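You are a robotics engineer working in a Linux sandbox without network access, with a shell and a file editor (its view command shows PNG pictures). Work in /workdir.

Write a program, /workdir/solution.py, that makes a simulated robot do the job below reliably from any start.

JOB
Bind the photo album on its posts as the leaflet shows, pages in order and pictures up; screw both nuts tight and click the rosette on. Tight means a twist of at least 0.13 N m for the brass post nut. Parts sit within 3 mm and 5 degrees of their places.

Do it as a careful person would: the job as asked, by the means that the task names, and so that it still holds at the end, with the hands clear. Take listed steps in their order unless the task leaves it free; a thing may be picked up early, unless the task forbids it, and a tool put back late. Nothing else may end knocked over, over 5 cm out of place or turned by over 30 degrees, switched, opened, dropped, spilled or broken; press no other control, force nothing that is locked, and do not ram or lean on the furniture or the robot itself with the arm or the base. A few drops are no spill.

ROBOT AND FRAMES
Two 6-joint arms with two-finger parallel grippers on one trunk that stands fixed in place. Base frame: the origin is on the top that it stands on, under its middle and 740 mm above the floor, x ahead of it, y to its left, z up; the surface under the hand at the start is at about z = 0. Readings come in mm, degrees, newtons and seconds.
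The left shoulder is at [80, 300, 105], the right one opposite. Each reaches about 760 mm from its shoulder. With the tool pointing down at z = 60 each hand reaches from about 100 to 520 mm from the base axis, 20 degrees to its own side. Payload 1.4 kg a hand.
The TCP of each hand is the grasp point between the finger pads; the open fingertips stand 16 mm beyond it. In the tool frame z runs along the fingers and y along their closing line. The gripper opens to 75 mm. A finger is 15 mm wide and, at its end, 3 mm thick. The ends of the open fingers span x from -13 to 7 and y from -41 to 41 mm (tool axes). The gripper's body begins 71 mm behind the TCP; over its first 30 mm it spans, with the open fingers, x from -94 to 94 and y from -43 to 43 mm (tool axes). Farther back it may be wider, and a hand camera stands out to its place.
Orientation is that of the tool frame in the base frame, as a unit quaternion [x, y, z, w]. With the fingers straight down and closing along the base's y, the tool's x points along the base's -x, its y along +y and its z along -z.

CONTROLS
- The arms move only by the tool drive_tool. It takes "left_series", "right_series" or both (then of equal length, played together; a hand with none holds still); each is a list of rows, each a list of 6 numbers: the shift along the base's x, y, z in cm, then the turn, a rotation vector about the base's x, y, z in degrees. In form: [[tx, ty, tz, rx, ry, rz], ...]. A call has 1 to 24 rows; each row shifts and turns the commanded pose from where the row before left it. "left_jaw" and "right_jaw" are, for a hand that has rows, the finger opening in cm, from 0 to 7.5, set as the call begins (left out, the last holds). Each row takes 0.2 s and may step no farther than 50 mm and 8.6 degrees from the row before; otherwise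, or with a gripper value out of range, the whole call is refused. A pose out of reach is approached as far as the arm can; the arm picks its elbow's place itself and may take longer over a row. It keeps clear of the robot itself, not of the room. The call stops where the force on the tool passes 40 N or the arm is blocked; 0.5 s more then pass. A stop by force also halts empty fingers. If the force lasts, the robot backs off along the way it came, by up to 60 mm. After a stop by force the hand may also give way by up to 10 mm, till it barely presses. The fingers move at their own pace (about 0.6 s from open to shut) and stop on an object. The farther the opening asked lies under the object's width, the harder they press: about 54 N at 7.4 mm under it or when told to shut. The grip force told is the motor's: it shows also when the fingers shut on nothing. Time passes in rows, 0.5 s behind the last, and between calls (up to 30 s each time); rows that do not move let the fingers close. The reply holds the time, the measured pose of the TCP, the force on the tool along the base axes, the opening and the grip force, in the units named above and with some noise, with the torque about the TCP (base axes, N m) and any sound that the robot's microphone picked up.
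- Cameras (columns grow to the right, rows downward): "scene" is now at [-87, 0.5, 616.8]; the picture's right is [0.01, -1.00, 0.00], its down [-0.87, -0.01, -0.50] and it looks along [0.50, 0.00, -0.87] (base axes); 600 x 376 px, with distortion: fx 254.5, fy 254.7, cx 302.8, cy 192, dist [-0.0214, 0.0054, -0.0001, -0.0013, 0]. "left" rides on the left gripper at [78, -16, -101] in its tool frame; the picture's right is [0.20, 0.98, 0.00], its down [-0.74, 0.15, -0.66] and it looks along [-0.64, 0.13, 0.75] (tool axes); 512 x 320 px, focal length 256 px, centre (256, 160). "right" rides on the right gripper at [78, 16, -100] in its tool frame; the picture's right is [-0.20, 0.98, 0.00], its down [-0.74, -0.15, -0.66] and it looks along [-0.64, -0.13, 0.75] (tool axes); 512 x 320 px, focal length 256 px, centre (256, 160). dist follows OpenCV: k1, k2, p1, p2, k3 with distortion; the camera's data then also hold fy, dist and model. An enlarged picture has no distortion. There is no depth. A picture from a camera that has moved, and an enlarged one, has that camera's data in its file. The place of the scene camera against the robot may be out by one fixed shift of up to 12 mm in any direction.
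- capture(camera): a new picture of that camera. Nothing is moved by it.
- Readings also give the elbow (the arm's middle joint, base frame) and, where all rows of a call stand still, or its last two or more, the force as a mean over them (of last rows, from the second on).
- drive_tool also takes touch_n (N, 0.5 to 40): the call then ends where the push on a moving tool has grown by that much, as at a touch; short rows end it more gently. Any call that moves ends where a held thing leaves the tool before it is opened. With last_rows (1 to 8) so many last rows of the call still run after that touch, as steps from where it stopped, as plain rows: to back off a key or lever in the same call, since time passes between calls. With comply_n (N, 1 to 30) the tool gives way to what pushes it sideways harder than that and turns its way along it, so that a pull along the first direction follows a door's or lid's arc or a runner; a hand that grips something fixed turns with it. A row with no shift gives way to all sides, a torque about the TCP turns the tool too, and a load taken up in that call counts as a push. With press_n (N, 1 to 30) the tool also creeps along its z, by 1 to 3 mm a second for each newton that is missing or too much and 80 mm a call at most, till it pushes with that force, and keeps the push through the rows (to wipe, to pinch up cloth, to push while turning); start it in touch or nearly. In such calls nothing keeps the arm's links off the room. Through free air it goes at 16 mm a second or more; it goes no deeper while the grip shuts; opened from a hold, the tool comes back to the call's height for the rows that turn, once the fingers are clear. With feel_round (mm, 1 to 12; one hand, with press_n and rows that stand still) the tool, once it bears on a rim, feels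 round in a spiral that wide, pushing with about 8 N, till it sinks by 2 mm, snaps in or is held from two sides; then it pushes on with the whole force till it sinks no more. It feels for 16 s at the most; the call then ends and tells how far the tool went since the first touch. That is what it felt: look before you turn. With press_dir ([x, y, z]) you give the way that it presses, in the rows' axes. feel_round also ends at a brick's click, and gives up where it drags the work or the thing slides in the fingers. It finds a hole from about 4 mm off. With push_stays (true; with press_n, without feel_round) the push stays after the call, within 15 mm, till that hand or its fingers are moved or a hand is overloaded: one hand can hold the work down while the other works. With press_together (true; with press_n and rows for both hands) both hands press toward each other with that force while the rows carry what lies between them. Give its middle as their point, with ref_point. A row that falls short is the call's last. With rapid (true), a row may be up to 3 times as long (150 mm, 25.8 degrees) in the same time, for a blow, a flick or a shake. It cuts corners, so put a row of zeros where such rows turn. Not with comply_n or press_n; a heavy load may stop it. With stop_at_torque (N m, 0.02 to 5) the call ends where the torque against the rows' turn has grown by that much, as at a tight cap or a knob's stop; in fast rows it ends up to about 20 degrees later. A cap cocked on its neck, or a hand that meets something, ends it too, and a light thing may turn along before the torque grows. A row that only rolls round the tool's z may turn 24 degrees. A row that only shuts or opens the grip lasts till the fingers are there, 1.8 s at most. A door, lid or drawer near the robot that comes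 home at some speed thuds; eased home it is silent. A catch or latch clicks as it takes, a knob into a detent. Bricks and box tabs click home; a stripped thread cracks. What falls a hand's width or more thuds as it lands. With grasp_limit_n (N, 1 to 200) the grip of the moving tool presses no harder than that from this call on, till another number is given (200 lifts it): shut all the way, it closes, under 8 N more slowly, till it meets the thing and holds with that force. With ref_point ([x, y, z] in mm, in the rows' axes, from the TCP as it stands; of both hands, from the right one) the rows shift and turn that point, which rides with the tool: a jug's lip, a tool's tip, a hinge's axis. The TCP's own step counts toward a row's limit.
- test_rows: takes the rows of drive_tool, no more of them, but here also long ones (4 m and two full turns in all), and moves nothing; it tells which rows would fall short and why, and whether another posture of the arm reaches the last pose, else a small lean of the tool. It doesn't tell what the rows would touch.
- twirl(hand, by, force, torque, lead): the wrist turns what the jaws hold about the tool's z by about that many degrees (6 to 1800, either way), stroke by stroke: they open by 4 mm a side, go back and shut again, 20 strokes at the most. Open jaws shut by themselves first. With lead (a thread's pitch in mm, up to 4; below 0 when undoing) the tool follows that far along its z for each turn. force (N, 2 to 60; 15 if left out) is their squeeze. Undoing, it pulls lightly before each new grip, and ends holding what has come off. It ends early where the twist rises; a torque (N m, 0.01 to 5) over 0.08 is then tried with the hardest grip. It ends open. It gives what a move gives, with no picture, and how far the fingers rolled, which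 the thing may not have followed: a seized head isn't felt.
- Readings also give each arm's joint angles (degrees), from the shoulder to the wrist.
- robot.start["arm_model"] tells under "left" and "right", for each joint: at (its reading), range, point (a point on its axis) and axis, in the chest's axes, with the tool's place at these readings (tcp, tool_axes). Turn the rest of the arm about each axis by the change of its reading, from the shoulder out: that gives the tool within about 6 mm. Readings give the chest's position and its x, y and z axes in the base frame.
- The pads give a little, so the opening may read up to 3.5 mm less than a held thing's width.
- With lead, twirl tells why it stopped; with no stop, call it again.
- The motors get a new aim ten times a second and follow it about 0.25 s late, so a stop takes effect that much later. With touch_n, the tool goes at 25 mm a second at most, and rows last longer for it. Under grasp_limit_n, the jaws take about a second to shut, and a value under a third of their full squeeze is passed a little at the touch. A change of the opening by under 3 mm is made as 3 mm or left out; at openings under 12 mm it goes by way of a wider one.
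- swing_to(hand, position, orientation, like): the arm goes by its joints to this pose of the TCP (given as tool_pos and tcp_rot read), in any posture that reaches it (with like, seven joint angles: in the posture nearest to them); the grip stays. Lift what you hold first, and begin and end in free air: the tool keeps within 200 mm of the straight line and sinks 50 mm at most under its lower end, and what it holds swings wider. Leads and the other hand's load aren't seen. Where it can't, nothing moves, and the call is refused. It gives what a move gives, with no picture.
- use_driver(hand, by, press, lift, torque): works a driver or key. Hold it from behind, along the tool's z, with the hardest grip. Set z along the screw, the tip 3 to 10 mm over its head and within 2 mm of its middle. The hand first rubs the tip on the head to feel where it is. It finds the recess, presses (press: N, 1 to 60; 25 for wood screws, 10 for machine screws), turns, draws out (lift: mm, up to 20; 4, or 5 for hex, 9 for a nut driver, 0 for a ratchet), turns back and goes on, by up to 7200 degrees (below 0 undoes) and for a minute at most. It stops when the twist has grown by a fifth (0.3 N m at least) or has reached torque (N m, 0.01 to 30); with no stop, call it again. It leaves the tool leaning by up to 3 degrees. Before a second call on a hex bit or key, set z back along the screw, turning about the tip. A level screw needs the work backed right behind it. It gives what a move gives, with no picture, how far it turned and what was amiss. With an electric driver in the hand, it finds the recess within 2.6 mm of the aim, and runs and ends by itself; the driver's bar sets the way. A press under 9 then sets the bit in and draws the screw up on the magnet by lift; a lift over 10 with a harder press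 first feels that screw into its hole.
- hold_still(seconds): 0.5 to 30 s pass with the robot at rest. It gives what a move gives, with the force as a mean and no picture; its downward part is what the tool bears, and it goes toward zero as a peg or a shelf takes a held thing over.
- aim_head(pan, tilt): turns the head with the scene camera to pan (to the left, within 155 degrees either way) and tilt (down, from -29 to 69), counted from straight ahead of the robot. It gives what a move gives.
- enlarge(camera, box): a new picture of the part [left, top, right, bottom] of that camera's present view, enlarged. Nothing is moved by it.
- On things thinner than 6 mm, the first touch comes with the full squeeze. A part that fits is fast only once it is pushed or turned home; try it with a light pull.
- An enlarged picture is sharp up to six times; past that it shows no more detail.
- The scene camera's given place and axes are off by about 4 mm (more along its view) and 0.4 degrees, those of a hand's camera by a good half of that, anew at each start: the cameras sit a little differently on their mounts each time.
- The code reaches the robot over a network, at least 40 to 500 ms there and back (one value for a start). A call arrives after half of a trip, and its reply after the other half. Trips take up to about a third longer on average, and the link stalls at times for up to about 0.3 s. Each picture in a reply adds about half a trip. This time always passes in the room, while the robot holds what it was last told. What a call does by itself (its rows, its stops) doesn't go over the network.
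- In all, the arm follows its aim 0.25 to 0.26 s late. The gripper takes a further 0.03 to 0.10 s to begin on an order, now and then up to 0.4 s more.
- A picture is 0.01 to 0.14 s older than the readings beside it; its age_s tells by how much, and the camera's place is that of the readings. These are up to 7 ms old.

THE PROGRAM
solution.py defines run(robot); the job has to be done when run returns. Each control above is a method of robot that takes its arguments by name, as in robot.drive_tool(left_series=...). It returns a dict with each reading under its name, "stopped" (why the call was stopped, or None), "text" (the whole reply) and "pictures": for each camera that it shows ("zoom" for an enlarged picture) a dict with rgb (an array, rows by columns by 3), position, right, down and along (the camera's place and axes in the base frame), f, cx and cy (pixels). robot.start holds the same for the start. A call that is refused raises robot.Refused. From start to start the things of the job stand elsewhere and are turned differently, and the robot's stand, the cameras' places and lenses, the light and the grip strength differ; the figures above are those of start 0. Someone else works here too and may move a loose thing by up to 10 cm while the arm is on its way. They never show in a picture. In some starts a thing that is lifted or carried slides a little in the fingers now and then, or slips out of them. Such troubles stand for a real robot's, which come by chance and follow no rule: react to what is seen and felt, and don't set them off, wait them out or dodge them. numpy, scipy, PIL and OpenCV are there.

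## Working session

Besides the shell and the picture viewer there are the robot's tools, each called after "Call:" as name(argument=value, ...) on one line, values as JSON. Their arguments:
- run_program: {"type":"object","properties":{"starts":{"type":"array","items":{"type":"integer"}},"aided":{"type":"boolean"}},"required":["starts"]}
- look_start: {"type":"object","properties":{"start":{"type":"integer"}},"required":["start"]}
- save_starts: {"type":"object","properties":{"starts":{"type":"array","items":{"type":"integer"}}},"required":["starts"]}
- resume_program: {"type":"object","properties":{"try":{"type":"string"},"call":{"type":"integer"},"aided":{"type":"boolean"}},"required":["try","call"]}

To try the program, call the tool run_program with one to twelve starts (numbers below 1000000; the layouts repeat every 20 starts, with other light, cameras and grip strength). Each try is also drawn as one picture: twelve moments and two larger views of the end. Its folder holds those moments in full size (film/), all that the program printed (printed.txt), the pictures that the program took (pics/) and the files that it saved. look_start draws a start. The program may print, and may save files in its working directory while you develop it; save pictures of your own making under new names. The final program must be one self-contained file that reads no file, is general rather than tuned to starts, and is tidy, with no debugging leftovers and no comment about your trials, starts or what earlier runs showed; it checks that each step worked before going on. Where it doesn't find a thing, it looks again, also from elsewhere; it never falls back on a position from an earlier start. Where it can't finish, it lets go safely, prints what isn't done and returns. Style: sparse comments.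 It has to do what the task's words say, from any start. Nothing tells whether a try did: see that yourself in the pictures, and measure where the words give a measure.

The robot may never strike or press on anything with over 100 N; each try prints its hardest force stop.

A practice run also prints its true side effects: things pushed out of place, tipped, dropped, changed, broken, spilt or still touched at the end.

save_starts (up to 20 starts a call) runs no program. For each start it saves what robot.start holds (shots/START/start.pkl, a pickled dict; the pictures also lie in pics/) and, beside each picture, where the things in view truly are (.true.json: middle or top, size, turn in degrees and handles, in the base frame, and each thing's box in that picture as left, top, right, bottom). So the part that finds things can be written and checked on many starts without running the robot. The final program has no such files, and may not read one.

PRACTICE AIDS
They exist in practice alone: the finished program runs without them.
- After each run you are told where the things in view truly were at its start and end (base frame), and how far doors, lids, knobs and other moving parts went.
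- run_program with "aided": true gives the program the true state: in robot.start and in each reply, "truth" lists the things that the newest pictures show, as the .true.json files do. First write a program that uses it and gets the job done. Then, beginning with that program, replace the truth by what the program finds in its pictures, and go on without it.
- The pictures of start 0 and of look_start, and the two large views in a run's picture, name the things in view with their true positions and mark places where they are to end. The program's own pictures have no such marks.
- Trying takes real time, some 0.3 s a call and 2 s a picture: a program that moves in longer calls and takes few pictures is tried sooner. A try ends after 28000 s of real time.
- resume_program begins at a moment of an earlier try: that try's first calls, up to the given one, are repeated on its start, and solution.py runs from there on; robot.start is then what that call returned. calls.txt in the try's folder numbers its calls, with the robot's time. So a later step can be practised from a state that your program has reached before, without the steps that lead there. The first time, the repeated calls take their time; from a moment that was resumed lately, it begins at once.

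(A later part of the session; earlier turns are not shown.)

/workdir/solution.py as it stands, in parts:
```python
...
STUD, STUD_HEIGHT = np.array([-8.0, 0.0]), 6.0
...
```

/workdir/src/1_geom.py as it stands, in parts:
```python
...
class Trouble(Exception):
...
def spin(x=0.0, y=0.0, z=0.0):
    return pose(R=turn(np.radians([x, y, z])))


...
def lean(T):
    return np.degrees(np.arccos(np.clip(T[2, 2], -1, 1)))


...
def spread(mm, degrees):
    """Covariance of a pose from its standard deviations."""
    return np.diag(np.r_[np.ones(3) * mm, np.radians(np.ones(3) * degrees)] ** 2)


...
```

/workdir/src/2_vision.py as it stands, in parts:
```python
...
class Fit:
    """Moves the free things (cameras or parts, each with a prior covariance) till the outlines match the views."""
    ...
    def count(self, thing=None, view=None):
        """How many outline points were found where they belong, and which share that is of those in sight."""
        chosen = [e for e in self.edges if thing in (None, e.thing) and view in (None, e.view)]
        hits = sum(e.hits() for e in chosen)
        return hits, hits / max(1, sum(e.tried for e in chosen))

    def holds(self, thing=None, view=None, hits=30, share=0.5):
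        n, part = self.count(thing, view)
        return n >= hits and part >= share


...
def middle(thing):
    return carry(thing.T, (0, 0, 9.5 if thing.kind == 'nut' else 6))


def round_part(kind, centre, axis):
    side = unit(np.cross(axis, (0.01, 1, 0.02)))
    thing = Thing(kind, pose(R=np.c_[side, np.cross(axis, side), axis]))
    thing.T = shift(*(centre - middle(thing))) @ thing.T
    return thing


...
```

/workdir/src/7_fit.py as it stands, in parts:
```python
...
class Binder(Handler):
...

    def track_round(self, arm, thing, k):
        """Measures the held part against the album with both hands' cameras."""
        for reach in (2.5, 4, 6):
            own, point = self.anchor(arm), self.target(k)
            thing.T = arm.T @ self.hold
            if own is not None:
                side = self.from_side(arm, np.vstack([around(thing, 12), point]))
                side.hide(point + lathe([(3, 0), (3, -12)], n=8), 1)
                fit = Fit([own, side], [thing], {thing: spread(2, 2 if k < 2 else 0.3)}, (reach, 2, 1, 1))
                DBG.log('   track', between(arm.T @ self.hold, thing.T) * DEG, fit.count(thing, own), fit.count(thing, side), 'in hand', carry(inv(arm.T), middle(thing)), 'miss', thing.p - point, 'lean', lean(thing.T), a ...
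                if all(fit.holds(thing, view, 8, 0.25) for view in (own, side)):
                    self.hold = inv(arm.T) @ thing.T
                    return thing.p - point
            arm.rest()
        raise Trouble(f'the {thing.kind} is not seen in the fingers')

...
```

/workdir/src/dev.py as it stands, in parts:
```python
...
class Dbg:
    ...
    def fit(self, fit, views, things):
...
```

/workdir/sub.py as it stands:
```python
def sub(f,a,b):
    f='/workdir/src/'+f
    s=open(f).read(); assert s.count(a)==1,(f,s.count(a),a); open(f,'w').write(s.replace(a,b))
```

```bash
cd /workdir; python3 - <<'E'
from sub import sub
sub('7_fit.py','''    def track_round(self, arm, thing, k):
''','''    def askew(self, views, thing, hits):
        """Whether the held part's outlines fit much better if it is tipped in the fingers."""
        for azimuth in range(0, 360, 60):
            trial = round_part(thing.kind, middle(thing), (spin(z=azimuth) @ spin(y=20))[:3, 2])
            if Fit(views, [trial], {trial: spread(2, 6)}).count()[0] > 1.4 * max(hits, 30) and lean(trial.T) > 12:
                return True
        return False

    def track_round(self, arm, thing, k):
''')
sub('7_fit.py','''                if all(fit.holds(thing, view, 8, 0.25) for view in (own, side)):
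''','''                if not fit.holds(share=0.45) and self.askew([own, side], thing, fit.count()[0]):
                    raise Trouble(f'the {thing.kind} is askew in the fingers')
                if all(fit.holds(thing, view, 8, 0.25) for view in (own, side)):
''')
E
grep -E "SAVED|^Trouble" runs/053_start112/log.txt | tail -14; cat build.py
```

```text
[724 870s 1328r] SAVED 724
[834 1048s 1637r] SAVED 834
[846 1073s 1668r] SAVED 846
Trouble with the rosette: the rosette is not seen in the fingers.
[922 1134s 1781r] SAVED 922
Trouble with the rosette: the rosette has not clicked on.
[958 1186s 1906r] SAVED 958
Trouble with the rosette: the rosette has not clicked on.
[995 1238s 2029r] SAVED 995
Trouble with the rosette: no rosette is to be seen.
[1049 1336s 2087r] SAVED 1049
Trouble with the rosette: no rosette is to be seen.
[1103 1434s 2150r] SAVED 1103
Trouble with the rosette: no rosette is to be seen.
import sys,glob,re
final='final' in sys.argv
src=''.join(open(f).read() for f in sorted(glob.glob('/workdir/src/[0-9]_*.py')))
if final:
    src=''.join(l for l in src.splitlines(True) if '#dbg' not in l)
else:
    res=[a for a in sys.argv[1:] if ':' in a]
    for a in sys.argv[1:]:
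        if a.endswith('.py'): src+='\n\n'+open(a).read()
    src+='\nRESUME = %r\n'%((f"/workdir/runs/{res[0].split(':')[0]}",int(res[0].split(':')[1])) if res else None,)
    src+=open('/workdir/src/dev.py').read()
open('/workdir/solution.py','w').write(src)
compile(src,'solution.py','exec')
```

```bash
cd /workdir; python3 build.py 053_start112:1049
```

```text
(no output)
```

Call:
resume_program(try="053_start112", call=1049)

```text
start 112: the program ran to its end; ended at 1479 s after 106 calls; force stops 0; side effects: none; picture: runs/054_start112/film.png
truly, at the start (base frame, mm): blue album page middle [341.0, 282.0, 23.0], turned -90.0 degrees; brown spacer strip middle [255.0, -108.0, 21.0], turned -90.0 degrees; yellow album page middle [515.0, -108.0, 23.0], turned -90.0 degrees; brown spacer strip middle [305.0, -108.0, 21.0], turned -90.0 degrees; pink album page middle [515.0, 282.0, 23.0], turned -90.0 degrees; brown spacer strip middle [355.0, -108.0, 21.0], turned -90.0 degrees; green album page middle [254.0, 282.0, 23.0], turned -90.0 degrees; brown spacer strip middle [455.0, 87.0, 21.0], turned -90.0 degrees; orange album page middle [428.0, -108.0, 23.0], turned -90.0 degrees; brown spacer strip middle [505.0, 87.0, 21.0], turned -90.0 degrees; teal front cover middle [428.0, 282.0, 24.0], turned -90.0 degrees; brass post nut middle [206.0, -13.0, 16.0], turned 26.0 degrees; brass post nut middle [204.0, -148.0, 16.0], turned -167.0 degrees; red rosette stud middle [192.0, 183.0, 12.0], turned -130.0 degrees; letter e block middle [418.0, -282.0, 21.0], turned -93.0 degrees; heart block middle [344.0, -282.0, 21.0], turned -89.0 degrees
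truly, at the end (base frame, mm): blue album page middle [351.0, 88.0, 17.0], turned -90.0 degrees; yellow album page middle [351.0, 88.0, 24.0], turned -90.0 degrees; pink album page middle [351.0, 88.0, 31.0], turned -90.0 degrees; green album page middle [351.0, 89.0, 38.0], turned -90.0 degrees; brown spacer strip middle [371.0, 89.0, 40.0], turned -90.0 degrees; orange album page middle [351.0, 88.0, 45.0], turned -90.0 degrees; brown spacer strip middle [371.0, 89.0, 47.0], turned -90.0 degrees; teal front cover middle [351.0, 89.0, 54.0], turned -90.0 degrees; brass post nut middle [371.0, 138.0, 61.0], turned -175.0 degrees; brass post nut middle [371.0, 38.0, 61.0], turned 16.0 degrees; red rosette stud middle [343.0, 89.0, 60.0], turned 102.0 degrees; letter o block middle [270.0, -357.0, 21.0], turned -96.0 degrees; red ribbon spool middle [254.0, 439.0, 32.0], turned 0.0 degrees; letter t block middle [344.0, -357.0, 21.0], turned -87.0 degrees; letter k block middle [270.0, -282.0, 21.0], turned -85.0 degrees; pink ribbon spool middle [254.0, 495.0, 32.0], turned 0.0 degrees
 1465s 1862r]    slid [-0.03  0.75  0.02] (220, 0.93)
[1148 1465s 1862r] depth [-0.14 -0.   -5.79] (49, 0.64) [49, 49, 49, 48] []
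The album is bound.
 real 168s
```

```bash
cd /workdir; grep -E '^\[|^Trouble' runs/054_start112/log.txt | grep -vE 'axis|locate|cam |anchor' | cut -c1-200 | head -50;  python3 build.py 053_start112:834
```

```text
[1049 0s 1701r] SAVED 1049
[1055 1346s 1708r] posts [360.44  97.55   9.  ] 0.05 [(0, 0.0), (0, 0.0)] top [ 0.13  0.03 37.56  0.02  0.58  0.  ] [(301, 0.95), (271, 0.92)]
[1056 1346s 1708r]    slid [ 0.01 -0.09  0.  ] (246, 0.95)
[1056 1346s 1708r] depth [-0.05 -0.   -1.71] (30, 0.39) [30, 29, 29, 8] []
[1065 1356s 1719r]    round rosette [353.44 102.5   61.1 ] [-0.86 -0.44  0.24] (48, 0.96) 289.01
[1067 1356s 1721r] plan rosette [347.48 101.33  68.83] [-0.86 -0.44  0.24] left (27.0, -48, 0) 0 28 7 (array([267.44, 149.59,  28.35]), 90.0)
[1070 1364s 1726r]    round rosette [352.12 102.39  62.44] [-0.04  0.24  0.97] (48, 0.75) 184.87
[1072 1364s 1730r] plan rosette [352.12 102.39  62.44] [-0.04  0.24  0.97] left (278.95, -12, 0) 0 2 7 (array([231.71,  45.12,  27.23]), 30.0)
[1074 1373s 1736r]    round rosette [352.02 104.7   65.14] [-0.05  0.24  0.97] (59, 0.92) 301.93
[1076 1379s 1745r]    round rosette [351.84 104.18  65.71] [-0.05  0.24  0.97] (54, 0.89) 296.05
[1078 1388s 1749r] at grip [-0.11 -0.22  0.23 -0.17 -0.19 -0.06] [-0.8  0.2  1.1]
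[1079 1389s 1752r] gripped rosette 27.4 [-1.2  2.3  0.2]
[1082 1392s 1756r] holds 27.4 [-0.25 -0.08 12.31] [-0.23  0.2  -1.49  0.42  0.8  -0.12] (41, 0.89)
[1088 1401s 1766r] set down [-0.63  0.29  0.61 -0.17 -0.    0.06] [ 2.  -0.4  7.6]
[1095 1411s 1778r]    round rosette [233.9   46.35  12.75] [-0. -0.  1.] (50, 0.93) 316.21
[1096 1411s 1781r] plan rosette [232.74  46.25  15.  ] [-0. -0.  1.] left (53.43, 0, 0) 0 None 7 True
[1098 1416s 1783r]    round rosette [232.71  46.31  15.29] [0. 0. 1.] (59, 0.94) 325.29
[1100 1418s 1785r]    round rosette [231.34  45.51  16.03] [-0. -0.  1.] (56, 0.93) 306.87
[1103 1423s 1789r] at grip [ 0.47 -0.1  -0.29 -0.18  0.03  0.12] [ 1.5 -1.8  0.4]
[1104 1425s 1791r] gripped rosette 26.9 [ 0.1  0.1 -0.1]
[1107 1428s 1794r] holds 26.9 [-1.51  0.04 12.06] [-0.11 -0.19  0.43 -0.07 -0.71  0.12] (42, 0.98)
[1107 1428s 1794r] SAVED 1107
[1114 1438s 1806r] posts [360.57  97.58   9.  ] 0.05 [(0, 0.0), (0, 0.0)] top [-0.02 -0.02 37.63  0.01  0.64 -0.01] [(302, 0.95), (291, 0.99)]
[1118 1441s 1809r]    track [ 0.21 -0.72 -1.1  -0.03 -0.01  0.  ] (39, 0.95) (24, 0.46) in hand [-2.14  0.44 13.16] miss [ 1.6  -0.67 20.83] lean 0.92 [-2.9  3.5 -1.4]
[1121 1444s 1812r]    track [ 0.23  0.01  0.02 -0.01 -0.01  0.01] (34, 0.92) (24, 0.55) in hand [-2.07  0.66 13.14] miss [-1.57  1.08  0.64] lean 0.91 [ 2.  -1.3 -0.1]
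[1124 1446s 1814r]    track [-0.04 -0.11 -0.09 -0.02 -0.01  0.01] (36, 0.97) (24, 0.53) in hand [-2.18  0.64 13.23] miss [-0.39 -0.29  2.07] lean 0.85 [-1.1  1.1 -1.1]
[1127 1448s 1817r]    track [ 0.01 -0.05 -0.02 -0.02 -0.02  0.01] (35, 0.92) (24, 0.55) in hand [-2.23  0.66 13.25] miss [-0.78 -0.84  0.34] lean 0.85 [-0.3  0.6  0.9]
[1130 1449s 1819r]    track [ 0.04 -0.02 -0.01 -0.02 -0.01  0.01] (32, 0.86) (24, 0.55) in hand [-2.24  0.71 13.26] miss [-0.77 -0.81  0.35] lean 0.9 [-0.3  2.  -1.1]
[1133 1451s 1821r]    track [-0.07  0.04 -0.08 -0.01 -0.02  0.01] (36, 0.97) (24, 0.52) in hand [-2.22  0.63 13.34] miss [-0.28 -0.83  1.46] lean 0.76 [ 0.8  0.  -0.9]
[1136 1453s 1823r]    track [ 0.07 -0.06  0.   -0.02 -0.01  0.01] (33, 0.92) (26, 0.58) in hand [-2.26  0.71 13.34] miss [-0.68 -0.38 -0.38] lean 0.79 [ 1.6 -1.2  0.4]
[1139 1454s 1827r]    track [-0.03  0.   -0.11 -0.01 -0.01  0.01] (33, 0.92) (24, 0.52) in hand [-2.26  0.69 13.45] miss [ 0.03 -0.08 -4.64] lean 0.61 [-1.8  1.7 -0.2]
[1140 1456s 1830r] press [353.54 100.79  72.11] 179.61 [ 2.2 -1.6  4.7]
[1141 1457s 1834r] press [353.61 101.3   71.43] 179.36 [ 1.3 -3.4  9.2]
[1142 1458s 1837r] press [353.58 101.6   70.94] 179.2 [ 1.5 -4.1 12.2]
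[1143 1460s 1841r] press [353.65 101.58  70.84] 179.13 [ 1.1 -3.6 14.3]
[1144 1461s 1846r]    reply left None {'heard': 'snap'}
[1144 1461s 1846r] press [353.46 101.53  69.04] 179.14 [ 1.  -3.9 15.2]
[1148 1465s 1862r]    slid [-0.03  0.75  0.02] (220, 0.93)
[1148 1465s 1862r] depth [-0.14 -0.   -5.79] (49, 0.64) [49, 49, 49, 48] []
```

Call:
resume_program(try="053_start112", call=834)

```text
start 112: the program ran to its end; ended at 1177 s after 80 calls; force stops 0; side effects: none; picture: runs/055_start112/film.png
truly, at the start (base frame, mm): blue album page middle [341.0, 282.0, 23.0], turned -90.0 degrees; brown spacer strip middle [255.0, -108.0, 21.0], turned -90.0 degrees; yellow album page middle [515.0, -108.0, 23.0], turned -90.0 degrees; brown spacer strip middle [305.0, -108.0, 21.0], turned -90.0 degrees; pink album page middle [515.0, 282.0, 23.0], turned -90.0 degrees; brown spacer strip middle [355.0, -108.0, 21.0], turned -90.0 degrees; green album page middle [254.0, 282.0, 23.0], turned -90.0 degrees; brown spacer strip middle [455.0, 87.0, 21.0], turned -90.0 degrees; orange album page middle [428.0, -108.0, 23.0], turned -90.0 degrees; brown spacer strip middle [505.0, 87.0, 21.0], turned -90.0 degrees; teal front cover middle [428.0, 282.0, 24.0], turned -90.0 degrees; brass post nut middle [206.0, -13.0, 16.0], turned 26.0 degrees; brass post nut middle [204.0, -148.0, 16.0], turned -167.0 degrees; red rosette stud middle [192.0, 183.0, 12.0], turned -130.0 degrees; letter e block middle [418.0, -282.0, 21.0], turned -93.0 degrees; heart block middle [344.0, -282.0, 21.0], turned -89.0 degrees
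truly, at the end (base frame, mm): blue album page middle [350.0, 88.0, 17.0], turned -90.0 degrees; brown spacer strip middle [370.0, 88.0, 19.0], turned -90.0 degrees; yellow album page middle [351.0, 87.0, 24.0], turned -90.0 degrees; pink album page middle [350.0, 88.0, 31.0], turned -90.0 degrees; green album page middle [350.0, 88.0, 38.0], turned -90.0 degrees; brown spacer strip middle [370.0, 88.0, 40.0], turned -90.0 degrees; orange album page middle [350.0, 87.0, 45.0], turned -90.0 degrees; brown spacer strip middle [370.0, 88.0, 47.0], turned -90.0 degrees; teal front cover middle [350.0, 88.0, 54.0], turned -90.0 degrees; brass post nut middle [370.0, 137.0, 61.0], turned -176.0 degrees; brass post nut middle [369.0, 37.0, 61.0], turned 14.0 degrees; red rosette stud middle [342.0, 88.0, 60.0], turned 46.0 degrees; letter o block middle [270.0, -357.0, 21.0], turned -96.0 degrees; red ribbon spool middle [254.0, 439.0, 32.0], turned 0.0 degrees; letter t block middle [344.0, -357.0, 21.0], turned -87.0 degrees; letter k block middle [270.0, -282.0, 21.0], turned -85.0 degrees
[907 1163s 1492r]    slid [0.38 0.89 0.02] (198, 0.87)
[907 1163s 1492r] depth [-0.21  0.09 -5.9 ] (51, 0.67) [49, 49, 49, 51] []
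The album is bound.
 real 160s
```

```bash
cd /workdir; python3 build.py; rm -rf /tmp/src_bak7; cp -r src /tmp/src_bak7
grep -E "plan|set down" runs/055_start112/log.txt | cut -c1-170; grep -n "^RESUME" solution.py; df -h /workdir | tail -1
```

```text
[837 1055s 1349r] plan rosette [198.3  190.45  15.  ] [-0. -0.  1.] left (-39.57, 0, 0) 0 0 7 (array([233.19,  46.84,  28.  ]), 240.0)
[844 1071s 1366r] plan rosette [198.23 191.21  12.8 ] [-0.48 -0.28  0.83] left (30.0, 0, 0) 3.2 34 7 (array([264.23, 189.99,  28.09]), 240.0)
[862 1112s 1417r] set down [ 1.04  4.33  3.9   1.44 -0.66 -0.69] [-0.5  0.   4.4]
[870 1122s 1432r] plan rosette [271.71 203.01  15.  ] [-0. -0.  1.] left (284.43, 0, 0) 0 None 7 True
1965:RESUME = None
/dev/vda        252G   34G   48G  42% /
```

Call:
run_program(starts=[120,121,122,124,125,127,130,131,132,134,137,138])

```text
start 120: the program ran to its end; ended at 1505 s after 1002 calls; force stops 0; side effects: none; picture: runs/056_start120/film.png
truly, at the start (base frame, mm): blue album page middle [341.0, 282.0, 23.0], turned -90.0 degrees; brown spacer strip middle [255.0, -108.0, 21.0], turned -90.0 degrees; yellow album page middle [515.0, -108.0, 23.0], turned -90.0 degrees; brown spacer strip middle [305.0, -108.0, 21.0], turned -90.0 degrees; pink album page middle [515.0, 282.0, 23.0], turned -90.0 degrees; brown spacer strip middle [355.0, -108.0, 21.0], turned -90.0 degrees; green album page middle [254.0, 282.0, 23.0], turned -90.0 degrees; brown spacer strip middle [455.0, 87.0, 21.0], turned -90.0 degrees; orange album page middle [428.0, -108.0, 23.0], turned -90.0 degrees; brown spacer strip middle [505.0, 87.0, 21.0], turned -90.0 degrees; teal front cover middle [428.0, 282.0, 24.0], turned -90.0 degrees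; brass post nut middle [187.0, 244.0, 10.0], turned -90.0 degrees; brass post nut middle [143.0, 143.0, 7.0], turned 139.0 degrees; red rosette stud middle [239.0, 66.0, 15.0], turned -153.0 degrees; letter e block middle [418.0, -282.0, 21.0], turned -93.0 degrees; heart block middle [344.0, -282.0, 21.0], turned -89.0 degrees
truly, at the end (base frame, mm): blue album page middle [350.0, 88.0, 17.0], turned -90.0 degrees; yellow album page middle [350.0, 88.0, 24.0], turned -90.0 degrees; pink album page middle [350.0, 89.0, 31.0], turned -90.0 degrees; green album page middle [350.0, 89.0, 38.0], turned -90.0 degrees; brown spacer strip middle [370.0, 89.0, 40.0], turned -90.0 degrees; orange album page middle [350.0, 89.0, 45.0], turned -91.0 degrees; brown spacer strip middle [370.0, 88.0, 47.0], turned -90.0 degrees; teal front cover middle [350.0, 88.0, 54.0], turned -90.0 degrees; brass post nut middle [370.0, 138.0, 61.0], turned 14.0 degrees; brass post nut middle [370.0, 38.0, 61.0], turned 29.0 degrees; red rosette stud middle [342.0, 88.0, 60.0], turned 45.0 degrees; red ribbon spool middle [254.0, 439.0, 32.0], turned 0.0 degrees; letter o block middle [270.0, -357.0, 21.0], turned -96.0 degrees; letter t block middle [344.0, -357.0, 21.0], turned -87.0 degrees; letter k block middle [270.0, -282.0, 21.0], turned -85.0 degrees; pink ribbon spool middle [254.0, 495.0, 32.0], turned 0.0 degrees
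5 1488s 2433r]    slid [-1.04  0.17  0.02] (217, 0.97)
[995 1488s 2433r] depth [-0.23  0.03 -5.87] (49, 0.64) [49, 49, 49, 49] []
The album is bound.
 real 2440s

start 121: the program ran to its end; ended at 1238 s after 989 calls; force stops 0; side effects: none; picture: runs/056_start121/film.png
truly, at the start (base frame, mm): blue album page middle [341.0, 282.0, 23.0], turned -90.0 degrees; brown spacer strip middle [255.0, -108.0, 21.0], turned -90.0 degrees; yellow album page middle [515.0, -108.0, 23.0], turned -90.0 degrees; brown spacer strip middle [305.0, -108.0, 21.0], turned -90.0 degrees; pink album page middle [515.0, 282.0, 23.0], turned -90.0 degrees; brown spacer strip middle [355.0, -108.0, 21.0], turned -90.0 degrees; green album page middle [254.0, 282.0, 23.0], turned -90.0 degrees; brown spacer strip middle [455.0, 87.0, 21.0], turned -90.0 degrees; orange album page middle [428.0, -108.0, 23.0], turned -90.0 degrees; brown spacer strip middle [505.0, 87.0, 21.0], turned -90.0 degrees; teal front cover middle [428.0, 282.0, 24.0], turned -90.0 degrees; brass post nut middle [417.0, 146.0, 16.0], turned 123.0 degrees; brass post nut middle [406.0, 42.0, 16.0], turned -19.0 degrees; red rosette stud middle [162.0, -58.0, 6.0], turned -163.0 degrees; letter e block middle [418.0, -282.0, 21.0], turned -93.0 degrees; heart block middle [344.0, -282.0, 21.0], turned -89.0 degrees
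truly, at the end (base frame, mm): blue album page middle [350.0, 87.0, 17.0], turned -91.0 degrees; yellow album page middle [350.0, 87.0, 24.0], turned -91.0 degrees; pink album page middle [350.0, 88.0, 31.0], turned -90.0 degrees; green album page middle [350.0, 88.0, 38.0], turned -90.0 degrees; brown spacer strip middle [370.0, 88.0, 40.0], turned -90.0 degrees; orange album page middle [350.0, 89.0, 45.0], turned -91.0 degrees; brown spacer strip middle [370.0, 88.0, 47.0], turned -91.0 degrees; teal front cover middle [350.0, 88.0, 54.0], turned -90.0 degrees; brass post nut middle [371.0, 138.0, 61.0], turned -121.0 degrees; brass post nut middle [370.0, 38.0, 61.0], turned 172.0 degrees; red rosette stud middle [343.0, 88.0, 60.0], turned 74.0 degrees; letter o block middle [270.0, -357.0, 21.0], turned -96.0 degrees; red ribbon spool middle [254.0, 439.0, 32.0], turned 0.0 degrees; letter t block middle [344.0, -357.0, 21.0], turned -87.0 degrees; letter k block middle [270.0, -282.0, 21.0], turned -85.0 degrees; pink ribbon spool middle [254.0, 495.0, 32.0], turned 0.0 degrees
2 1224s 2017r]    slid [-0.37  0.89  0.02] (216, 0.94)
[982 1224s 2017r] depth [-0.07 -0.01 -5.82] (49, 0.64) [48, 49, 49, 49] []
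The album is bound.
 real 2024s

start 122: the program ran to its end; ended at 1021 s after 932 calls; force stops 0; side effects: none; picture: runs/056_start122/film.png
truly, at the start (base frame, mm): blue album page middle [341.0, 282.0, 23.0], turned -90.0 degrees; brown spacer strip middle [255.0, -108.0, 21.0], turned -90.0 degrees; yellow album page middle [515.0, -108.0, 23.0], turned -90.0 degrees; brown spacer strip middle [305.0, -108.0, 21.0], turned -90.0 degrees; pink album page middle [515.0, 282.0, 23.0], turned -90.0 degrees; brown spacer strip middle [355.0, -108.0, 21.0], turned -90.0 degrees; green album page middle [254.0, 282.0, 23.0], turned -90.0 degrees; brown spacer strip middle [455.0, 87.0, 21.0], turned -90.0 degrees; orange album page middle [428.0, -108.0, 23.0], turned -90.0 degrees; brown spacer strip middle [505.0, 87.0, 21.0], turned -90.0 degrees; teal front cover middle [428.0, 282.0, 24.0], turned -90.0 degrees; brass post nut middle [136.0, 124.0, 7.0], turned -26.0 degrees; brass post nut middle [273.0, 5.0, 16.0], turned 86.0 degrees; red rosette stud middle [217.0, 64.0, 15.0], turned 91.0 degrees; letter e block middle [418.0, -282.0, 21.0], turned -93.0 degrees; heart block middle [344.0, -282.0, 21.0], turned -89.0 degrees
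truly, at the end (base frame, mm): blue album page middle [350.0, 88.0, 17.0], turned -90.0 degrees; yellow album page middle [351.0, 88.0, 24.0], turned -90.0 degrees; pink album page middle [351.0, 88.0, 31.0], turned -90.0 degrees; green album page middle [351.0, 88.0, 38.0], turned -90.0 degrees; brown spacer strip middle [370.0, 88.0, 40.0], turned -90.0 degrees; orange album page middle [350.0, 88.0, 45.0], turned -91.0 degrees; brown spacer strip middle [370.0, 88.0, 47.0], turned -91.0 degrees; teal front cover middle [351.0, 88.0, 54.0], turned -90.0 degrees; brass post nut middle [370.0, 37.0, 61.0], turned -124.0 degrees; brass post nut middle [371.0, 137.0, 61.0], turned 75.0 degrees; red rosette stud middle [343.0, 88.0, 60.0], turned 136.0 degrees; letter o block middle [270.0, -357.0, 21.0], turned -96.0 degrees; red ribbon spool middle [254.0, 439.0, 32.0], turned 0.0 degrees; letter t block middle [344.0, -357.0, 21.0], turned -87.0 degrees; letter k block middle [270.0, -282.0, 21.0], turned -85.0 degrees; pink ribbon spool middle [254.0, 495.0, 32.0], turned 0.0 degrees
[925 1007s 1709r]    slid [0.19 0.8  0.02] (220, 0.95)
[925 1007s 1709r] depth [-0.2   0.03 -5.76] (48, 0.63) [48, 48, 48, 48] []
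The album is bound.
 real 1715s

start 124: the program ran to its end; ended at 1310 s after 946 calls; force stops 0; side effects: none; picture: runs/056_start124/film.png
truly, at the start (base frame, mm): blue album page middle [341.0, 282.0, 23.0], turned -90.0 degrees; brown spacer strip middle [255.0, -108.0, 21.0], turned -90.0 degrees; yellow album page middle [515.0, -108.0, 23.0], turned -90.0 degrees; brown spacer strip middle [305.0, -108.0, 21.0], turned -90.0 degrees; pink album page middle [515.0, 282.0, 23.0], turned -90.0 degrees; brown spacer strip middle [355.0, -108.0, 21.0], turned -90.0 degrees; green album page middle [254.0, 282.0, 23.0], turned -90.0 degrees; brown spacer strip middle [455.0, 87.0, 21.0], turned -90.0 degrees; orange album page middle [428.0, -108.0, 23.0], turned -90.0 degrees; brown spacer strip middle [505.0, 87.0, 21.0], turned -90.0 degrees; teal front cover middle [428.0, 282.0, 24.0], turned -90.0 degrees; brass post nut middle [139.0, -68.0, 7.0], turned -41.0 degrees; brass post nut middle [202.0, -13.0, 16.0], turned 118.0 degrees; red rosette stud middle [195.0, 83.0, 13.0], turned 104.0 degrees; letter e block middle [418.0, -282.0, 21.0], turned -93.0 degrees; heart block middle [344.0, -282.0, 21.0], turned -89.0 degrees
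truly, at the end (base frame, mm): blue album page middle [351.0, 87.0, 17.0], turned -91.0 degrees; yellow album page middle [351.0, 88.0, 24.0], turned -90.0 degrees; pink album page middle [351.0, 88.0, 31.0], turned -91.0 degrees; green album page middle [350.0, 88.0, 38.0], turned -91.0 degrees; brown spacer strip middle [370.0, 88.0, 40.0], turned -91.0 degrees; orange album page middle [350.0, 87.0, 45.0], turned -90.0 degrees; brown spacer strip middle [370.0, 88.0, 47.0], turned -90.0 degrees; teal front cover middle [351.0, 88.0, 54.0], turned -91.0 degrees; brass post nut middle [370.0, 38.0, 61.0], turned -13.0 degrees; brass post nut middle [371.0, 138.0, 61.0], turned -72.0 degrees; red rosette stud middle [343.0, 88.0, 60.0], turned -169.0 degrees; letter o block middle [270.0, -357.0, 21.0], turned -96.0 degrees; red ribbon spool middle [254.0, 439.0, 32.0], turned 0.0 degrees; letter t block middle [344.0, -357.0, 21.0], turned -87.0 degrees; letter k block middle [270.0, -282.0, 21.0], turned -85.0 degrees; pink ribbon spool middle [254.0, 495.0, 32.0], turned 0.0 degrees
[939 1294s 2030r]    slid [0.19 1.01 0.03] (212, 0.91)
[939 1294s 2030r] depth [-0.14  0.01 -5.96] (48, 0.63) [48, 47, 47, 47] []
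The album is bound.
 real 2037s

start 125: the program ran to its end; ended at 1201 s after 911 calls; force stops 0; side effects: none; picture: runs/056_start125/film.png
truly, at the start (base frame, mm): blue album page middle [341.0, 282.0, 23.0], turned -90.0 degrees; brown spacer strip middle [255.0, -108.0, 21.0], turned -90.0 degrees; yellow album page middle [515.0, -108.0, 23.0], turned -90.0 degrees; brown spacer strip middle [305.0, -108.0, 21.0], turned -90.0 degrees; pink album page middle [515.0, 282.0, 23.0], turned -90.0 degrees; brown spacer strip middle [355.0, -108.0, 21.0], turned -90.0 degrees; green album page middle [254.0, 282.0, 23.0], turned -90.0 degrees; brown spacer strip middle [455.0, 87.0, 21.0], turned -90.0 degrees; orange album page middle [428.0, -108.0, 23.0], turned -90.0 degrees; brown spacer strip middle [505.0, 87.0, 21.0], turned -90.0 degrees; teal front cover middle [428.0, 282.0, 24.0], turned -90.0 degrees; brass post nut middle [123.0, -18.0, 7.0], turned 163.0 degrees; brass post nut middle [147.0, 60.0, 7.0], turned 19.0 degrees; red rosette stud middle [236.0, 22.0, 15.0], turned 78.0 degrees; letter e block middle [418.0, -282.0, 21.0], turned -93.0 degrees; heart block middle [344.0, -282.0, 21.0], turned -89.0 degrees
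truly, at the end (base frame, mm): blue album page middle [350.0, 87.0, 17.0], turned -91.0 degrees; yellow album page middle [350.0, 88.0, 24.0], turned -91.0 degrees; pink album page middle [350.0, 88.0, 31.0], turned -91.0 degrees; green album page middle [350.0, 88.0, 38.0], turned -90.0 degrees; brown spacer strip middle [370.0, 87.0, 40.0], turned -90.0 degrees; orange album page middle [350.0, 88.0, 45.0], turned -90.0 degrees; brown spacer strip middle [370.0, 88.0, 47.0], turned -90.0 degrees; teal front cover middle [350.0, 89.0, 54.0], turned -90.0 degrees; brass post nut middle [370.0, 38.0, 61.0], turned -17.0 degrees; brass post nut middle [370.0, 138.0, 61.0], turned 14.0 degrees; red rosette stud middle [342.0, 89.0, 60.0], turned -72.0 degrees; letter o block middle [270.0, -357.0, 21.0], turned -96.0 degrees; red ribbon spool middle [254.0, 439.0, 32.0], turned 0.0 degrees; letter t block middle [344.0, -357.0, 21.0], turned -87.0 degrees; letter k block middle [270.0, -282.0, 21.0], turned -85.0 degrees; pink ribbon spool middle [254.0, 495.0, 32.0], turned 0.0 degrees
4 1186s 1957r]    slid [-0.92  0.03  0.01] (213, 0.96)
[904 1186s 1957r] depth [-0.16  0.01 -5.77] (49, 0.64) [49, 49, 49, 49] []
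The album is bound.
 real 1965s

start 127: the program ran to its end; ended at 1202 s after 953 calls; force stops 0; side effects: none; picture: runs/056_start127/film.png
truly, at the start (base frame, mm): blue album page middle [341.0, 282.0, 23.0], turned -90.0 degrees; brown spacer strip middle [255.0, -108.0, 21.0], turned -90.0 degrees; yellow album page middle [515.0, -108.0, 23.0], turned -90.0 degrees; brown spacer strip middle [305.0, -108.0, 21.0], turned -90.0 degrees; pink album page middle [515.0, 282.0, 23.0], turned -90.0 degrees; brown spacer strip middle [355.0, -108.0, 21.0], turned -90.0 degrees; green album page middle [254.0, 282.0, 23.0], turned -90.0 degrees; brown spacer strip middle [455.0, 87.0, 21.0], turned -90.0 degrees; orange album page middle [428.0, -108.0, 23.0], turned -90.0 degrees; brown spacer strip middle [505.0, 87.0, 21.0], turned -90.0 degrees; teal front cover middle [428.0, 282.0, 24.0], turned -90.0 degrees; brass post nut middle [233.0, 161.0, 16.0], turned 57.0 degrees; brass post nut middle [102.0, 176.0, 7.0], turned 30.0 degrees; red rosette stud middle [116.0, 55.0, 6.0], turned -49.0 degrees; letter e block middle [418.0, -282.0, 21.0], turned -93.0 degrees; heart block middle [344.0, -282.0, 21.0], turned -89.0 degrees
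truly, at the end (base frame, mm): blue album page middle [350.0, 88.0, 17.0], turned -90.0 degrees; yellow album page middle [351.0, 87.0, 24.0], turned -90.0 degrees; pink album page middle [350.0, 87.0, 31.0], turned -90.0 degrees; green album page middle [350.0, 88.0, 38.0], turned -90.0 degrees; brown spacer strip middle [370.0, 88.0, 40.0], turned -90.0 degrees; orange album page middle [350.0, 88.0, 45.0], turned -90.0 degrees; brown spacer strip middle [370.0, 87.0, 47.0], turned -90.0 degrees; teal front cover middle [350.0, 87.0, 54.0], turned -90.0 degrees; brass post nut middle [370.0, 137.0, 61.0], turned -81.0 degrees; brass post nut middle [370.0, 37.0, 61.0], turned -76.0 degrees; red rosette stud middle [342.0, 87.0, 60.0], turned -162.0 degrees; letter o block middle [270.0, -357.0, 21.0], turned -96.0 degrees; red ribbon spool middle [254.0, 439.0, 32.0], turned 0.0 degrees; letter t block middle [344.0, -357.0, 21.0], turned -87.0 degrees; letter k block middle [270.0, -282.0, 21.0], turned -85.0 degrees; pink ribbon spool middle [254.0, 495.0, 32.0], turned 0.0 degrees
6 1187s 1853r]    slid [ 0.22 -0.74  0.01] (163, 0.72)
[946 1187s 1853r] depth [-0.24  0.02 -5.77] (48, 0.63) [48, 48, 48, 48] []
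The album is bound.
 real 1860s

start 130: the program ran to its end; ended at 1494 s after 972 calls; force stops 0; side effects: none; picture: runs/056_start130/film.png
truly, at the start (base frame, mm): blue album page middle [341.0, 482.0, 23.0], turned -90.0 degrees; brown spacer strip middle [255.0, 92.0, 21.0], turned -90.0 degrees; yellow album page middle [515.0, 92.0, 23.0], turned -90.0 degrees; brown spacer strip middle [305.0, 92.0, 21.0], turned -90.0 degrees; pink album page middle [515.0, 482.0, 23.0], turned -90.0 degrees; brown spacer strip middle [355.0, 92.0, 21.0], turned -90.0 degrees; green album page middle [254.0, 482.0, 23.0], turned -90.0 degrees; brown spacer strip middle [455.0, 287.0, 21.0], turned -90.0 degrees; orange album page middle [428.0, 92.0, 23.0], turned -90.0 degrees; brown spacer strip middle [505.0, 287.0, 21.0], turned -90.0 degrees; teal front cover middle [428.0, 482.0, 24.0], turned -90.0 degrees; brass post nut middle [74.0, 446.0, 7.0], turned -21.0 degrees; brass post nut middle [298.0, 345.0, 16.0], turned -178.0 degrees; red rosette stud middle [291.0, 289.0, 15.0], turned 30.0 degrees; iron chase middle [350.0, -317.0, 17.0], turned -90.0 degrees; green project board middle [380.0, -317.0, 9.0], turned -90.0 degrees
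truly, at the end (base frame, mm): blue album page middle [350.0, 288.0, 17.0], turned -90.0 degrees; yellow album page middle [350.0, 287.0, 24.0], turned -90.0 degrees; pink album page middle [350.0, 287.0, 31.0], turned -90.0 degrees; green album page middle [351.0, 288.0, 38.0], turned -90.0 degrees; brown spacer strip middle [370.0, 288.0, 40.0], turned -90.0 degrees; orange album page middle [350.0, 288.0, 45.0], turned -90.0 degrees; brown spacer strip middle [370.0, 288.0, 47.0], turned -90.0 degrees; teal front cover middle [350.0, 288.0, 54.0], turned -90.0 degrees; brass post nut middle [370.0, 338.0, 61.0], turned 73.0 degrees; brass post nut middle [370.0, 238.0, 61.0], turned 29.0 degrees; red rosette stud middle [342.0, 288.0, 60.0], turned -78.0 degrees; iron chase middle [350.0, -317.0, 17.0], turned -90.0 degrees; teal back cover middle [350.0, 288.0, 37.0], turned -90.0 degrees; green project board middle [380.0, -317.0, 9.0], turned -90.0 degrees; grey project board middle [380.0, 287.0, 10.0], turned -90.0 degrees; wooden spacing bar middle [485.0, -317.0, 23.0], turned -90.0 degrees
4 1476s 2088r]    slid [-0.79 -1.74 -0.02] (170, 0.76)
[964 1476s 2088r] depth [-0.15 -0.01 -5.61] (47, 0.61) [47, 47, 47, 47] []
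The album is bound.
 real 2096s

start 131: the program ran to its end; ended at 1197 s after 901 calls; force stops 0; side effects: none; picture: runs/056_start131/film.png
truly, at the start (base frame, mm): blue album page middle [341.0, 282.0, 23.0], turned -90.0 degrees; brown spacer strip middle [255.0, -108.0, 21.0], turned -90.0 degrees; yellow album page middle [515.0, -108.0, 23.0], turned -90.0 degrees; brown spacer strip middle [305.0, -108.0, 21.0], turned -90.0 degrees; pink album page middle [515.0, 282.0, 23.0], turned -90.0 degrees; brown spacer strip middle [355.0, -108.0, 21.0], turned -90.0 degrees; green album page middle [254.0, 282.0, 23.0], turned -90.0 degrees; brown spacer strip middle [455.0, 87.0, 21.0], turned -90.0 degrees; orange album page middle [428.0, -108.0, 23.0], turned -90.0 degrees; brown spacer strip middle [505.0, 87.0, 21.0], turned -90.0 degrees; teal front cover middle [428.0, 282.0, 24.0], turned -90.0 degrees; brass post nut middle [187.0, -126.0, 10.0], turned 91.0 degrees; brass post nut middle [277.0, 97.0, 16.0], turned -40.0 degrees; red rosette stud middle [410.0, 146.0, 15.0], turned -8.0 degrees; letter e block middle [418.0, -282.0, 21.0], turned -93.0 degrees; heart block middle [344.0, -282.0, 21.0], turned -89.0 degrees
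truly, at the end (base frame, mm): blue album page middle [351.0, 88.0, 17.0], turned -91.0 degrees; yellow album page middle [350.0, 88.0, 24.0], turned -91.0 degrees; pink album page middle [350.0, 88.0, 31.0], turned -90.0 degrees; green album page middle [350.0, 88.0, 38.0], turned -90.0 degrees; brown spacer strip middle [370.0, 88.0, 40.0], turned -90.0 degrees; orange album page middle [350.0, 88.0, 45.0], turned -90.0 degrees; brown spacer strip middle [370.0, 88.0, 47.0], turned -90.0 degrees; teal front cover middle [350.0, 87.0, 54.0], turned -90.0 degrees; brass post nut middle [371.0, 138.0, 61.0], turned 57.0 degrees; brass post nut middle [370.0, 38.0, 61.0], turned -50.0 degrees; red rosette stud middle [342.0, 87.0, 60.0], turned -134.0 degrees; letter o block middle [270.0, -357.0, 21.0], turned -96.0 degrees; red ribbon spool middle [254.0, 439.0, 32.0], turned 0.0 degrees; letter t block middle [344.0, -357.0, 21.0], turned -87.0 degrees; letter k block middle [270.0, -282.0, 21.0], turned -85.0 degrees; pink ribbon spool middle [254.0, 495.0, 32.0], turned 0.0 degrees
4 1182s 1857r]    slid [-0.36  1.26  0.02] (176, 0.77)
[894 1182s 1857r] depth [-0.21  0.03 -5.9 ] (48, 0.62) [48, 48, 48, 48] []
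The album is bound.
 real 1864s

start 132: the program ran to its end; ended at 1241 s after 950 calls; force stops 0; side effects: none; picture: runs/056_start132/film.png
truly, at the start (base frame, mm): blue album page middle [341.0, 282.0, 23.0], turned -90.0 degrees; brown spacer strip middle [255.0, -108.0, 21.0], turned -90.0 degrees; yellow album page middle [515.0, -108.0, 23.0], turned -90.0 degrees; brown spacer strip middle [305.0, -108.0, 21.0], turned -90.0 degrees; pink album page middle [515.0, 282.0, 23.0], turned -90.0 degrees; brown spacer strip middle [355.0, -108.0, 21.0], turned -90.0 degrees; green album page middle [254.0, 282.0, 23.0], turned -90.0 degrees; brown spacer strip middle [455.0, 87.0, 21.0], turned -90.0 degrees; orange album page middle [428.0, -108.0, 23.0], turned -90.0 degrees; brown spacer strip middle [505.0, 87.0, 21.0], turned -90.0 degrees; teal front cover middle [428.0, 282.0, 24.0], turned -90.0 degrees; brass post nut middle [206.0, -13.0, 16.0], turned 26.0 degrees; brass post nut middle [204.0, -148.0, 16.0], turned -167.0 degrees; red rosette stud middle [192.0, 183.0, 12.0], turned -130.0 degrees; letter e block middle [418.0, -282.0, 21.0], turned -93.0 degrees; heart block middle [344.0, -282.0, 21.0], turned -89.0 degrees
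truly, at the end (base frame, mm): blue album page middle [350.0, 87.0, 17.0], turned -91.0 degrees; yellow album page middle [350.0, 88.0, 24.0], turned -91.0 degrees; pink album page middle [349.0, 88.0, 31.0], turned -90.0 degrees; green album page middle [349.0, 88.0, 38.0], turned -91.0 degrees; brown spacer strip middle [369.0, 88.0, 40.0], turned -91.0 degrees; orange album page middle [349.0, 87.0, 45.0], turned -90.0 degrees; brown spacer strip middle [369.0, 87.0, 47.0], turned -90.0 degrees; teal front cover middle [349.0, 88.0, 54.0], turned -90.0 degrees; brass post nut middle [370.0, 138.0, 61.0], turned -174.0 degrees; brass post nut middle [369.0, 38.0, 61.0], turned 13.0 degrees; red rosette stud middle [341.0, 88.0, 60.0], turned 131.0 degrees; letter o block middle [270.0, -357.0, 21.0], turned -96.0 degrees; red ribbon spool middle [254.0, 439.0, 32.0], turned 0.0 degrees; letter t block middle [344.0, -357.0, 21.0], turned -87.0 degrees; letter k block middle [270.0, -282.0, 21.0], turned -85.0 degrees; pink ribbon spool middle [254.0, 495.0, 32.0], turned 0.0 degrees
43 1226s 1933r]    slid [-0.03  0.49  0.02] (177, 0.8)
[943 1226s 1933r] depth [-0.01 -0.04 -5.83] (49, 0.64) [49, 49, 49, 49] []
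The album is bound.
 real 1940s

start 134: the program ran to its end; ended at 1276 s after 1039 calls; force stops 0; side effects: none; picture: runs/056_start134/film.png
truly, at the start (base frame, mm): blue album page middle [341.0, 332.0, 23.0], turned -90.0 degrees; brown spacer strip middle [255.0, -58.0, 21.0], turned -90.0 degrees; yellow album page middle [515.0, -58.0, 23.0], turned -90.0 degrees; brown spacer strip middle [305.0, -58.0, 21.0], turned -90.0 degrees; pink album page middle [515.0, 332.0, 23.0], turned -90.0 degrees; brown spacer strip middle [355.0, -58.0, 21.0], turned -90.0 degrees; green album page middle [254.0, 332.0, 23.0], turned -90.0 degrees; brown spacer strip middle [455.0, 137.0, 21.0], turned -90.0 degrees; orange album page middle [428.0, -58.0, 23.0], turned -90.0 degrees; brown spacer strip middle [505.0, 137.0, 21.0], turned -90.0 degrees; teal front cover middle [428.0, 332.0, 24.0], turned -90.0 degrees; brass post nut middle [168.0, 292.0, 7.0], turned 41.0 degrees; brass post nut middle [250.0, 234.0, 16.0], turned -1.0 degrees; red rosette stud middle [115.0, 108.0, 6.0], turned 70.0 degrees; letter w block middle [418.0, -307.0, 21.0], turned -91.0 degrees; letter t block middle [344.0, -307.0, 21.0], turned -87.0 degrees
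truly, at the end (base frame, mm): blue album page middle [350.0, 138.0, 17.0], turned -91.0 degrees; brown spacer strip middle [369.0, 137.0, 19.0], turned -91.0 degrees; yellow album page middle [350.0, 138.0, 24.0], turned -91.0 degrees; brown spacer strip middle [370.0, 137.0, 26.0], turned -91.0 degrees; pink album page middle [349.0, 137.0, 31.0], turned -90.0 degrees; brown spacer strip middle [370.0, 137.0, 33.0], turned -91.0 degrees; green album page middle [350.0, 138.0, 38.0], turned -90.0 degrees; brown spacer strip middle [370.0, 137.0, 40.0], turned -90.0 degrees; orange album page middle [350.0, 138.0, 45.0], turned -90.0 degrees; brown spacer strip middle [369.0, 138.0, 47.0], turned -90.0 degrees; teal front cover middle [349.0, 138.0, 54.0], turned -90.0 degrees; brass post nut middle [370.0, 88.0, 61.0], turned 157.0 degrees; brass post nut middle [370.0, 188.0, 61.0], turned -162.0 degrees; red rosette stud middle [341.0, 138.0, 60.0], turned 107.0 degrees; letter o block middle [270.0, -307.0, 21.0], turned -96.0 degrees; letter t block middle [344.0, -307.0, 21.0], turned -87.0 degrees
032 1262s 1854r]    slid [0.38 1.11 0.02] (228, 0.96)
[1032 1262s 1854r] depth [-0.17  0.04 -5.73] (49, 0.64) [49, 49, 49, 48] []
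The album is bound.
 real 1860s

start 137: the program ran to its end; ended at 1327 s after 930 calls; force stops 0; side effects: none; picture: runs/056_start137/film.png
truly, at the start (base frame, mm): blue album page middle [341.0, 282.0, 23.0], turned -90.0 degrees; brown spacer strip middle [255.0, -108.0, 21.0], turned -90.0 degrees; yellow album page middle [515.0, -108.0, 23.0], turned -90.0 degrees; brown spacer strip middle [305.0, -108.0, 21.0], turned -90.0 degrees; pink album page middle [515.0, 282.0, 23.0], turned -90.0 degrees; brown spacer strip middle [355.0, -108.0, 21.0], turned -90.0 degrees; green album page middle [254.0, 282.0, 23.0], turned -90.0 degrees; brown spacer strip middle [455.0, 87.0, 21.0], turned -90.0 degrees; orange album page middle [428.0, -108.0, 23.0], turned -90.0 degrees; brown spacer strip middle [505.0, 87.0, 21.0], turned -90.0 degrees; teal front cover middle [428.0, 282.0, 24.0], turned -90.0 degrees; brass post nut middle [187.0, -99.0, 10.0], turned -88.0 degrees; brass post nut middle [406.0, 128.0, 16.0], turned 126.0 degrees; red rosette stud middle [144.0, 162.0, 6.0], turned 116.0 degrees; letter e block middle [418.0, -282.0, 21.0], turned -93.0 degrees; heart block middle [344.0, -282.0, 21.0], turned -89.0 degrees
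truly, at the end (base frame, mm): blue album page middle [351.0, 88.0, 17.0], turned -90.0 degrees; yellow album page middle [350.0, 87.0, 24.0], turned -90.0 degrees; pink album page middle [351.0, 88.0, 31.0], turned -90.0 degrees; green album page middle [351.0, 88.0, 38.0], turned -90.0 degrees; brown spacer strip middle [371.0, 88.0, 40.0], turned -90.0 degrees; orange album page middle [351.0, 88.0, 45.0], turned -90.0 degrees; brown spacer strip middle [371.0, 88.0, 47.0], turned -90.0 degrees; teal front cover middle [351.0, 88.0, 54.0], turned -90.0 degrees; brass post nut middle [370.0, 38.0, 61.0], turned 26.0 degrees; brass post nut middle [371.0, 138.0, 61.0], turned -61.0 degrees; red rosette stud middle [343.0, 88.0, 60.0], turned 69.0 degrees; letter o block middle [270.0, -357.0, 21.0], turned -96.0 degrees; red ribbon spool middle [254.0, 439.0, 32.0], turned 0.0 degrees; letter t block middle [344.0, -357.0, 21.0], turned -87.0 degrees; letter k block middle [270.0, -282.0, 21.0], turned -85.0 degrees; pink ribbon spool middle [254.0, 495.0, 32.0], turned 0.0 degrees
3 1312s 2191r]    slid [-0.27  0.49  0.01] (206, 0.92)
[923 1312s 2191r] depth [-0.19  0.05 -5.77] (49, 0.64) [49, 49, 49, 49] []
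The album is bound.
 real 2199s

start 138: the program ran to its end; ended at 1316 s after 1197 calls; force stops 0; side effects: none; picture: runs/056_start138/film.png
truly, at the start (base frame, mm): blue album page middle [341.0, 382.0, 23.0], turned -90.0 degrees; brown spacer strip middle [255.0, -8.0, 21.0], turned -90.0 degrees; yellow album page middle [515.0, -8.0, 23.0], turned -90.0 degrees; brown spacer strip middle [305.0, -8.0, 21.0], turned -90.0 degrees; pink album page middle [515.0, 382.0, 23.0], turned -90.0 degrees; brown spacer strip middle [355.0, -8.0, 21.0], turned -90.0 degrees; green album page middle [254.0, 382.0, 23.0], turned -90.0 degrees; brown spacer strip middle [455.0, 187.0, 21.0], turned -90.0 degrees; orange album page middle [428.0, -8.0, 23.0], turned -90.0 degrees; brown spacer strip middle [505.0, 187.0, 21.0], turned -90.0 degrees; teal front cover middle [428.0, 382.0, 24.0], turned -90.0 degrees; brass post nut middle [150.0, 266.0, 7.0], turned -58.0 degrees; brass post nut middle [156.0, -12.0, 7.0], turned 51.0 degrees; letter w block middle [418.0, -257.0, 21.0], turned -91.0 degrees; letter t block middle [344.0, -257.0, 21.0], turned -87.0 degrees; letter n block middle [492.0, -257.0, 21.0], turned -95.0 degrees
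truly, at the end (base frame, mm): blue album page middle [350.0, 187.0, 17.0], turned -90.0 degrees; yellow album page middle [351.0, 188.0, 24.0], turned -90.0 degrees; pink album page middle [350.0, 187.0, 31.0], turned -90.0 degrees; green album page middle [350.0, 187.0, 38.0], turned -90.0 degrees; brown spacer strip middle [371.0, 187.0, 40.0], turned -90.0 degrees; orange album page middle [351.0, 188.0, 45.0], turned -90.0 degrees; brown spacer strip middle [371.0, 188.0, 47.0], turned -90.0 degrees; teal front cover middle [351.0, 188.0, 54.0], turned -90.0 degrees; brass post nut middle [371.0, 238.0, 61.0], turned 118.0 degrees; brass post nut middle [370.0, 138.0, 61.0], turned 71.0 degrees; red rosette stud middle [343.0, 188.0, 60.0], turned 45.0 degrees; iron chase middle [350.0, -417.0, 17.0], turned -90.0 degrees; letter o block middle [270.0, -257.0, 21.0], turned -96.0 degrees; green project board middle [380.0, -417.0, 9.0], turned -90.0 degrees; letter t block middle [344.0, -257.0, 21.0], turned -87.0 degrees; red ribbon spool middle [254.0, 539.0, 32.0], turned 0.0 degrees
189 1302s 1821r]    slid [0.66 0.1  0.02] (206, 0.92)
[1189 1302s 1821r] depth [-0.2   0.02 -5.82] (48, 0.63) [48, 48, 48, 48] []
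The album is bound.
 real 1827s
```

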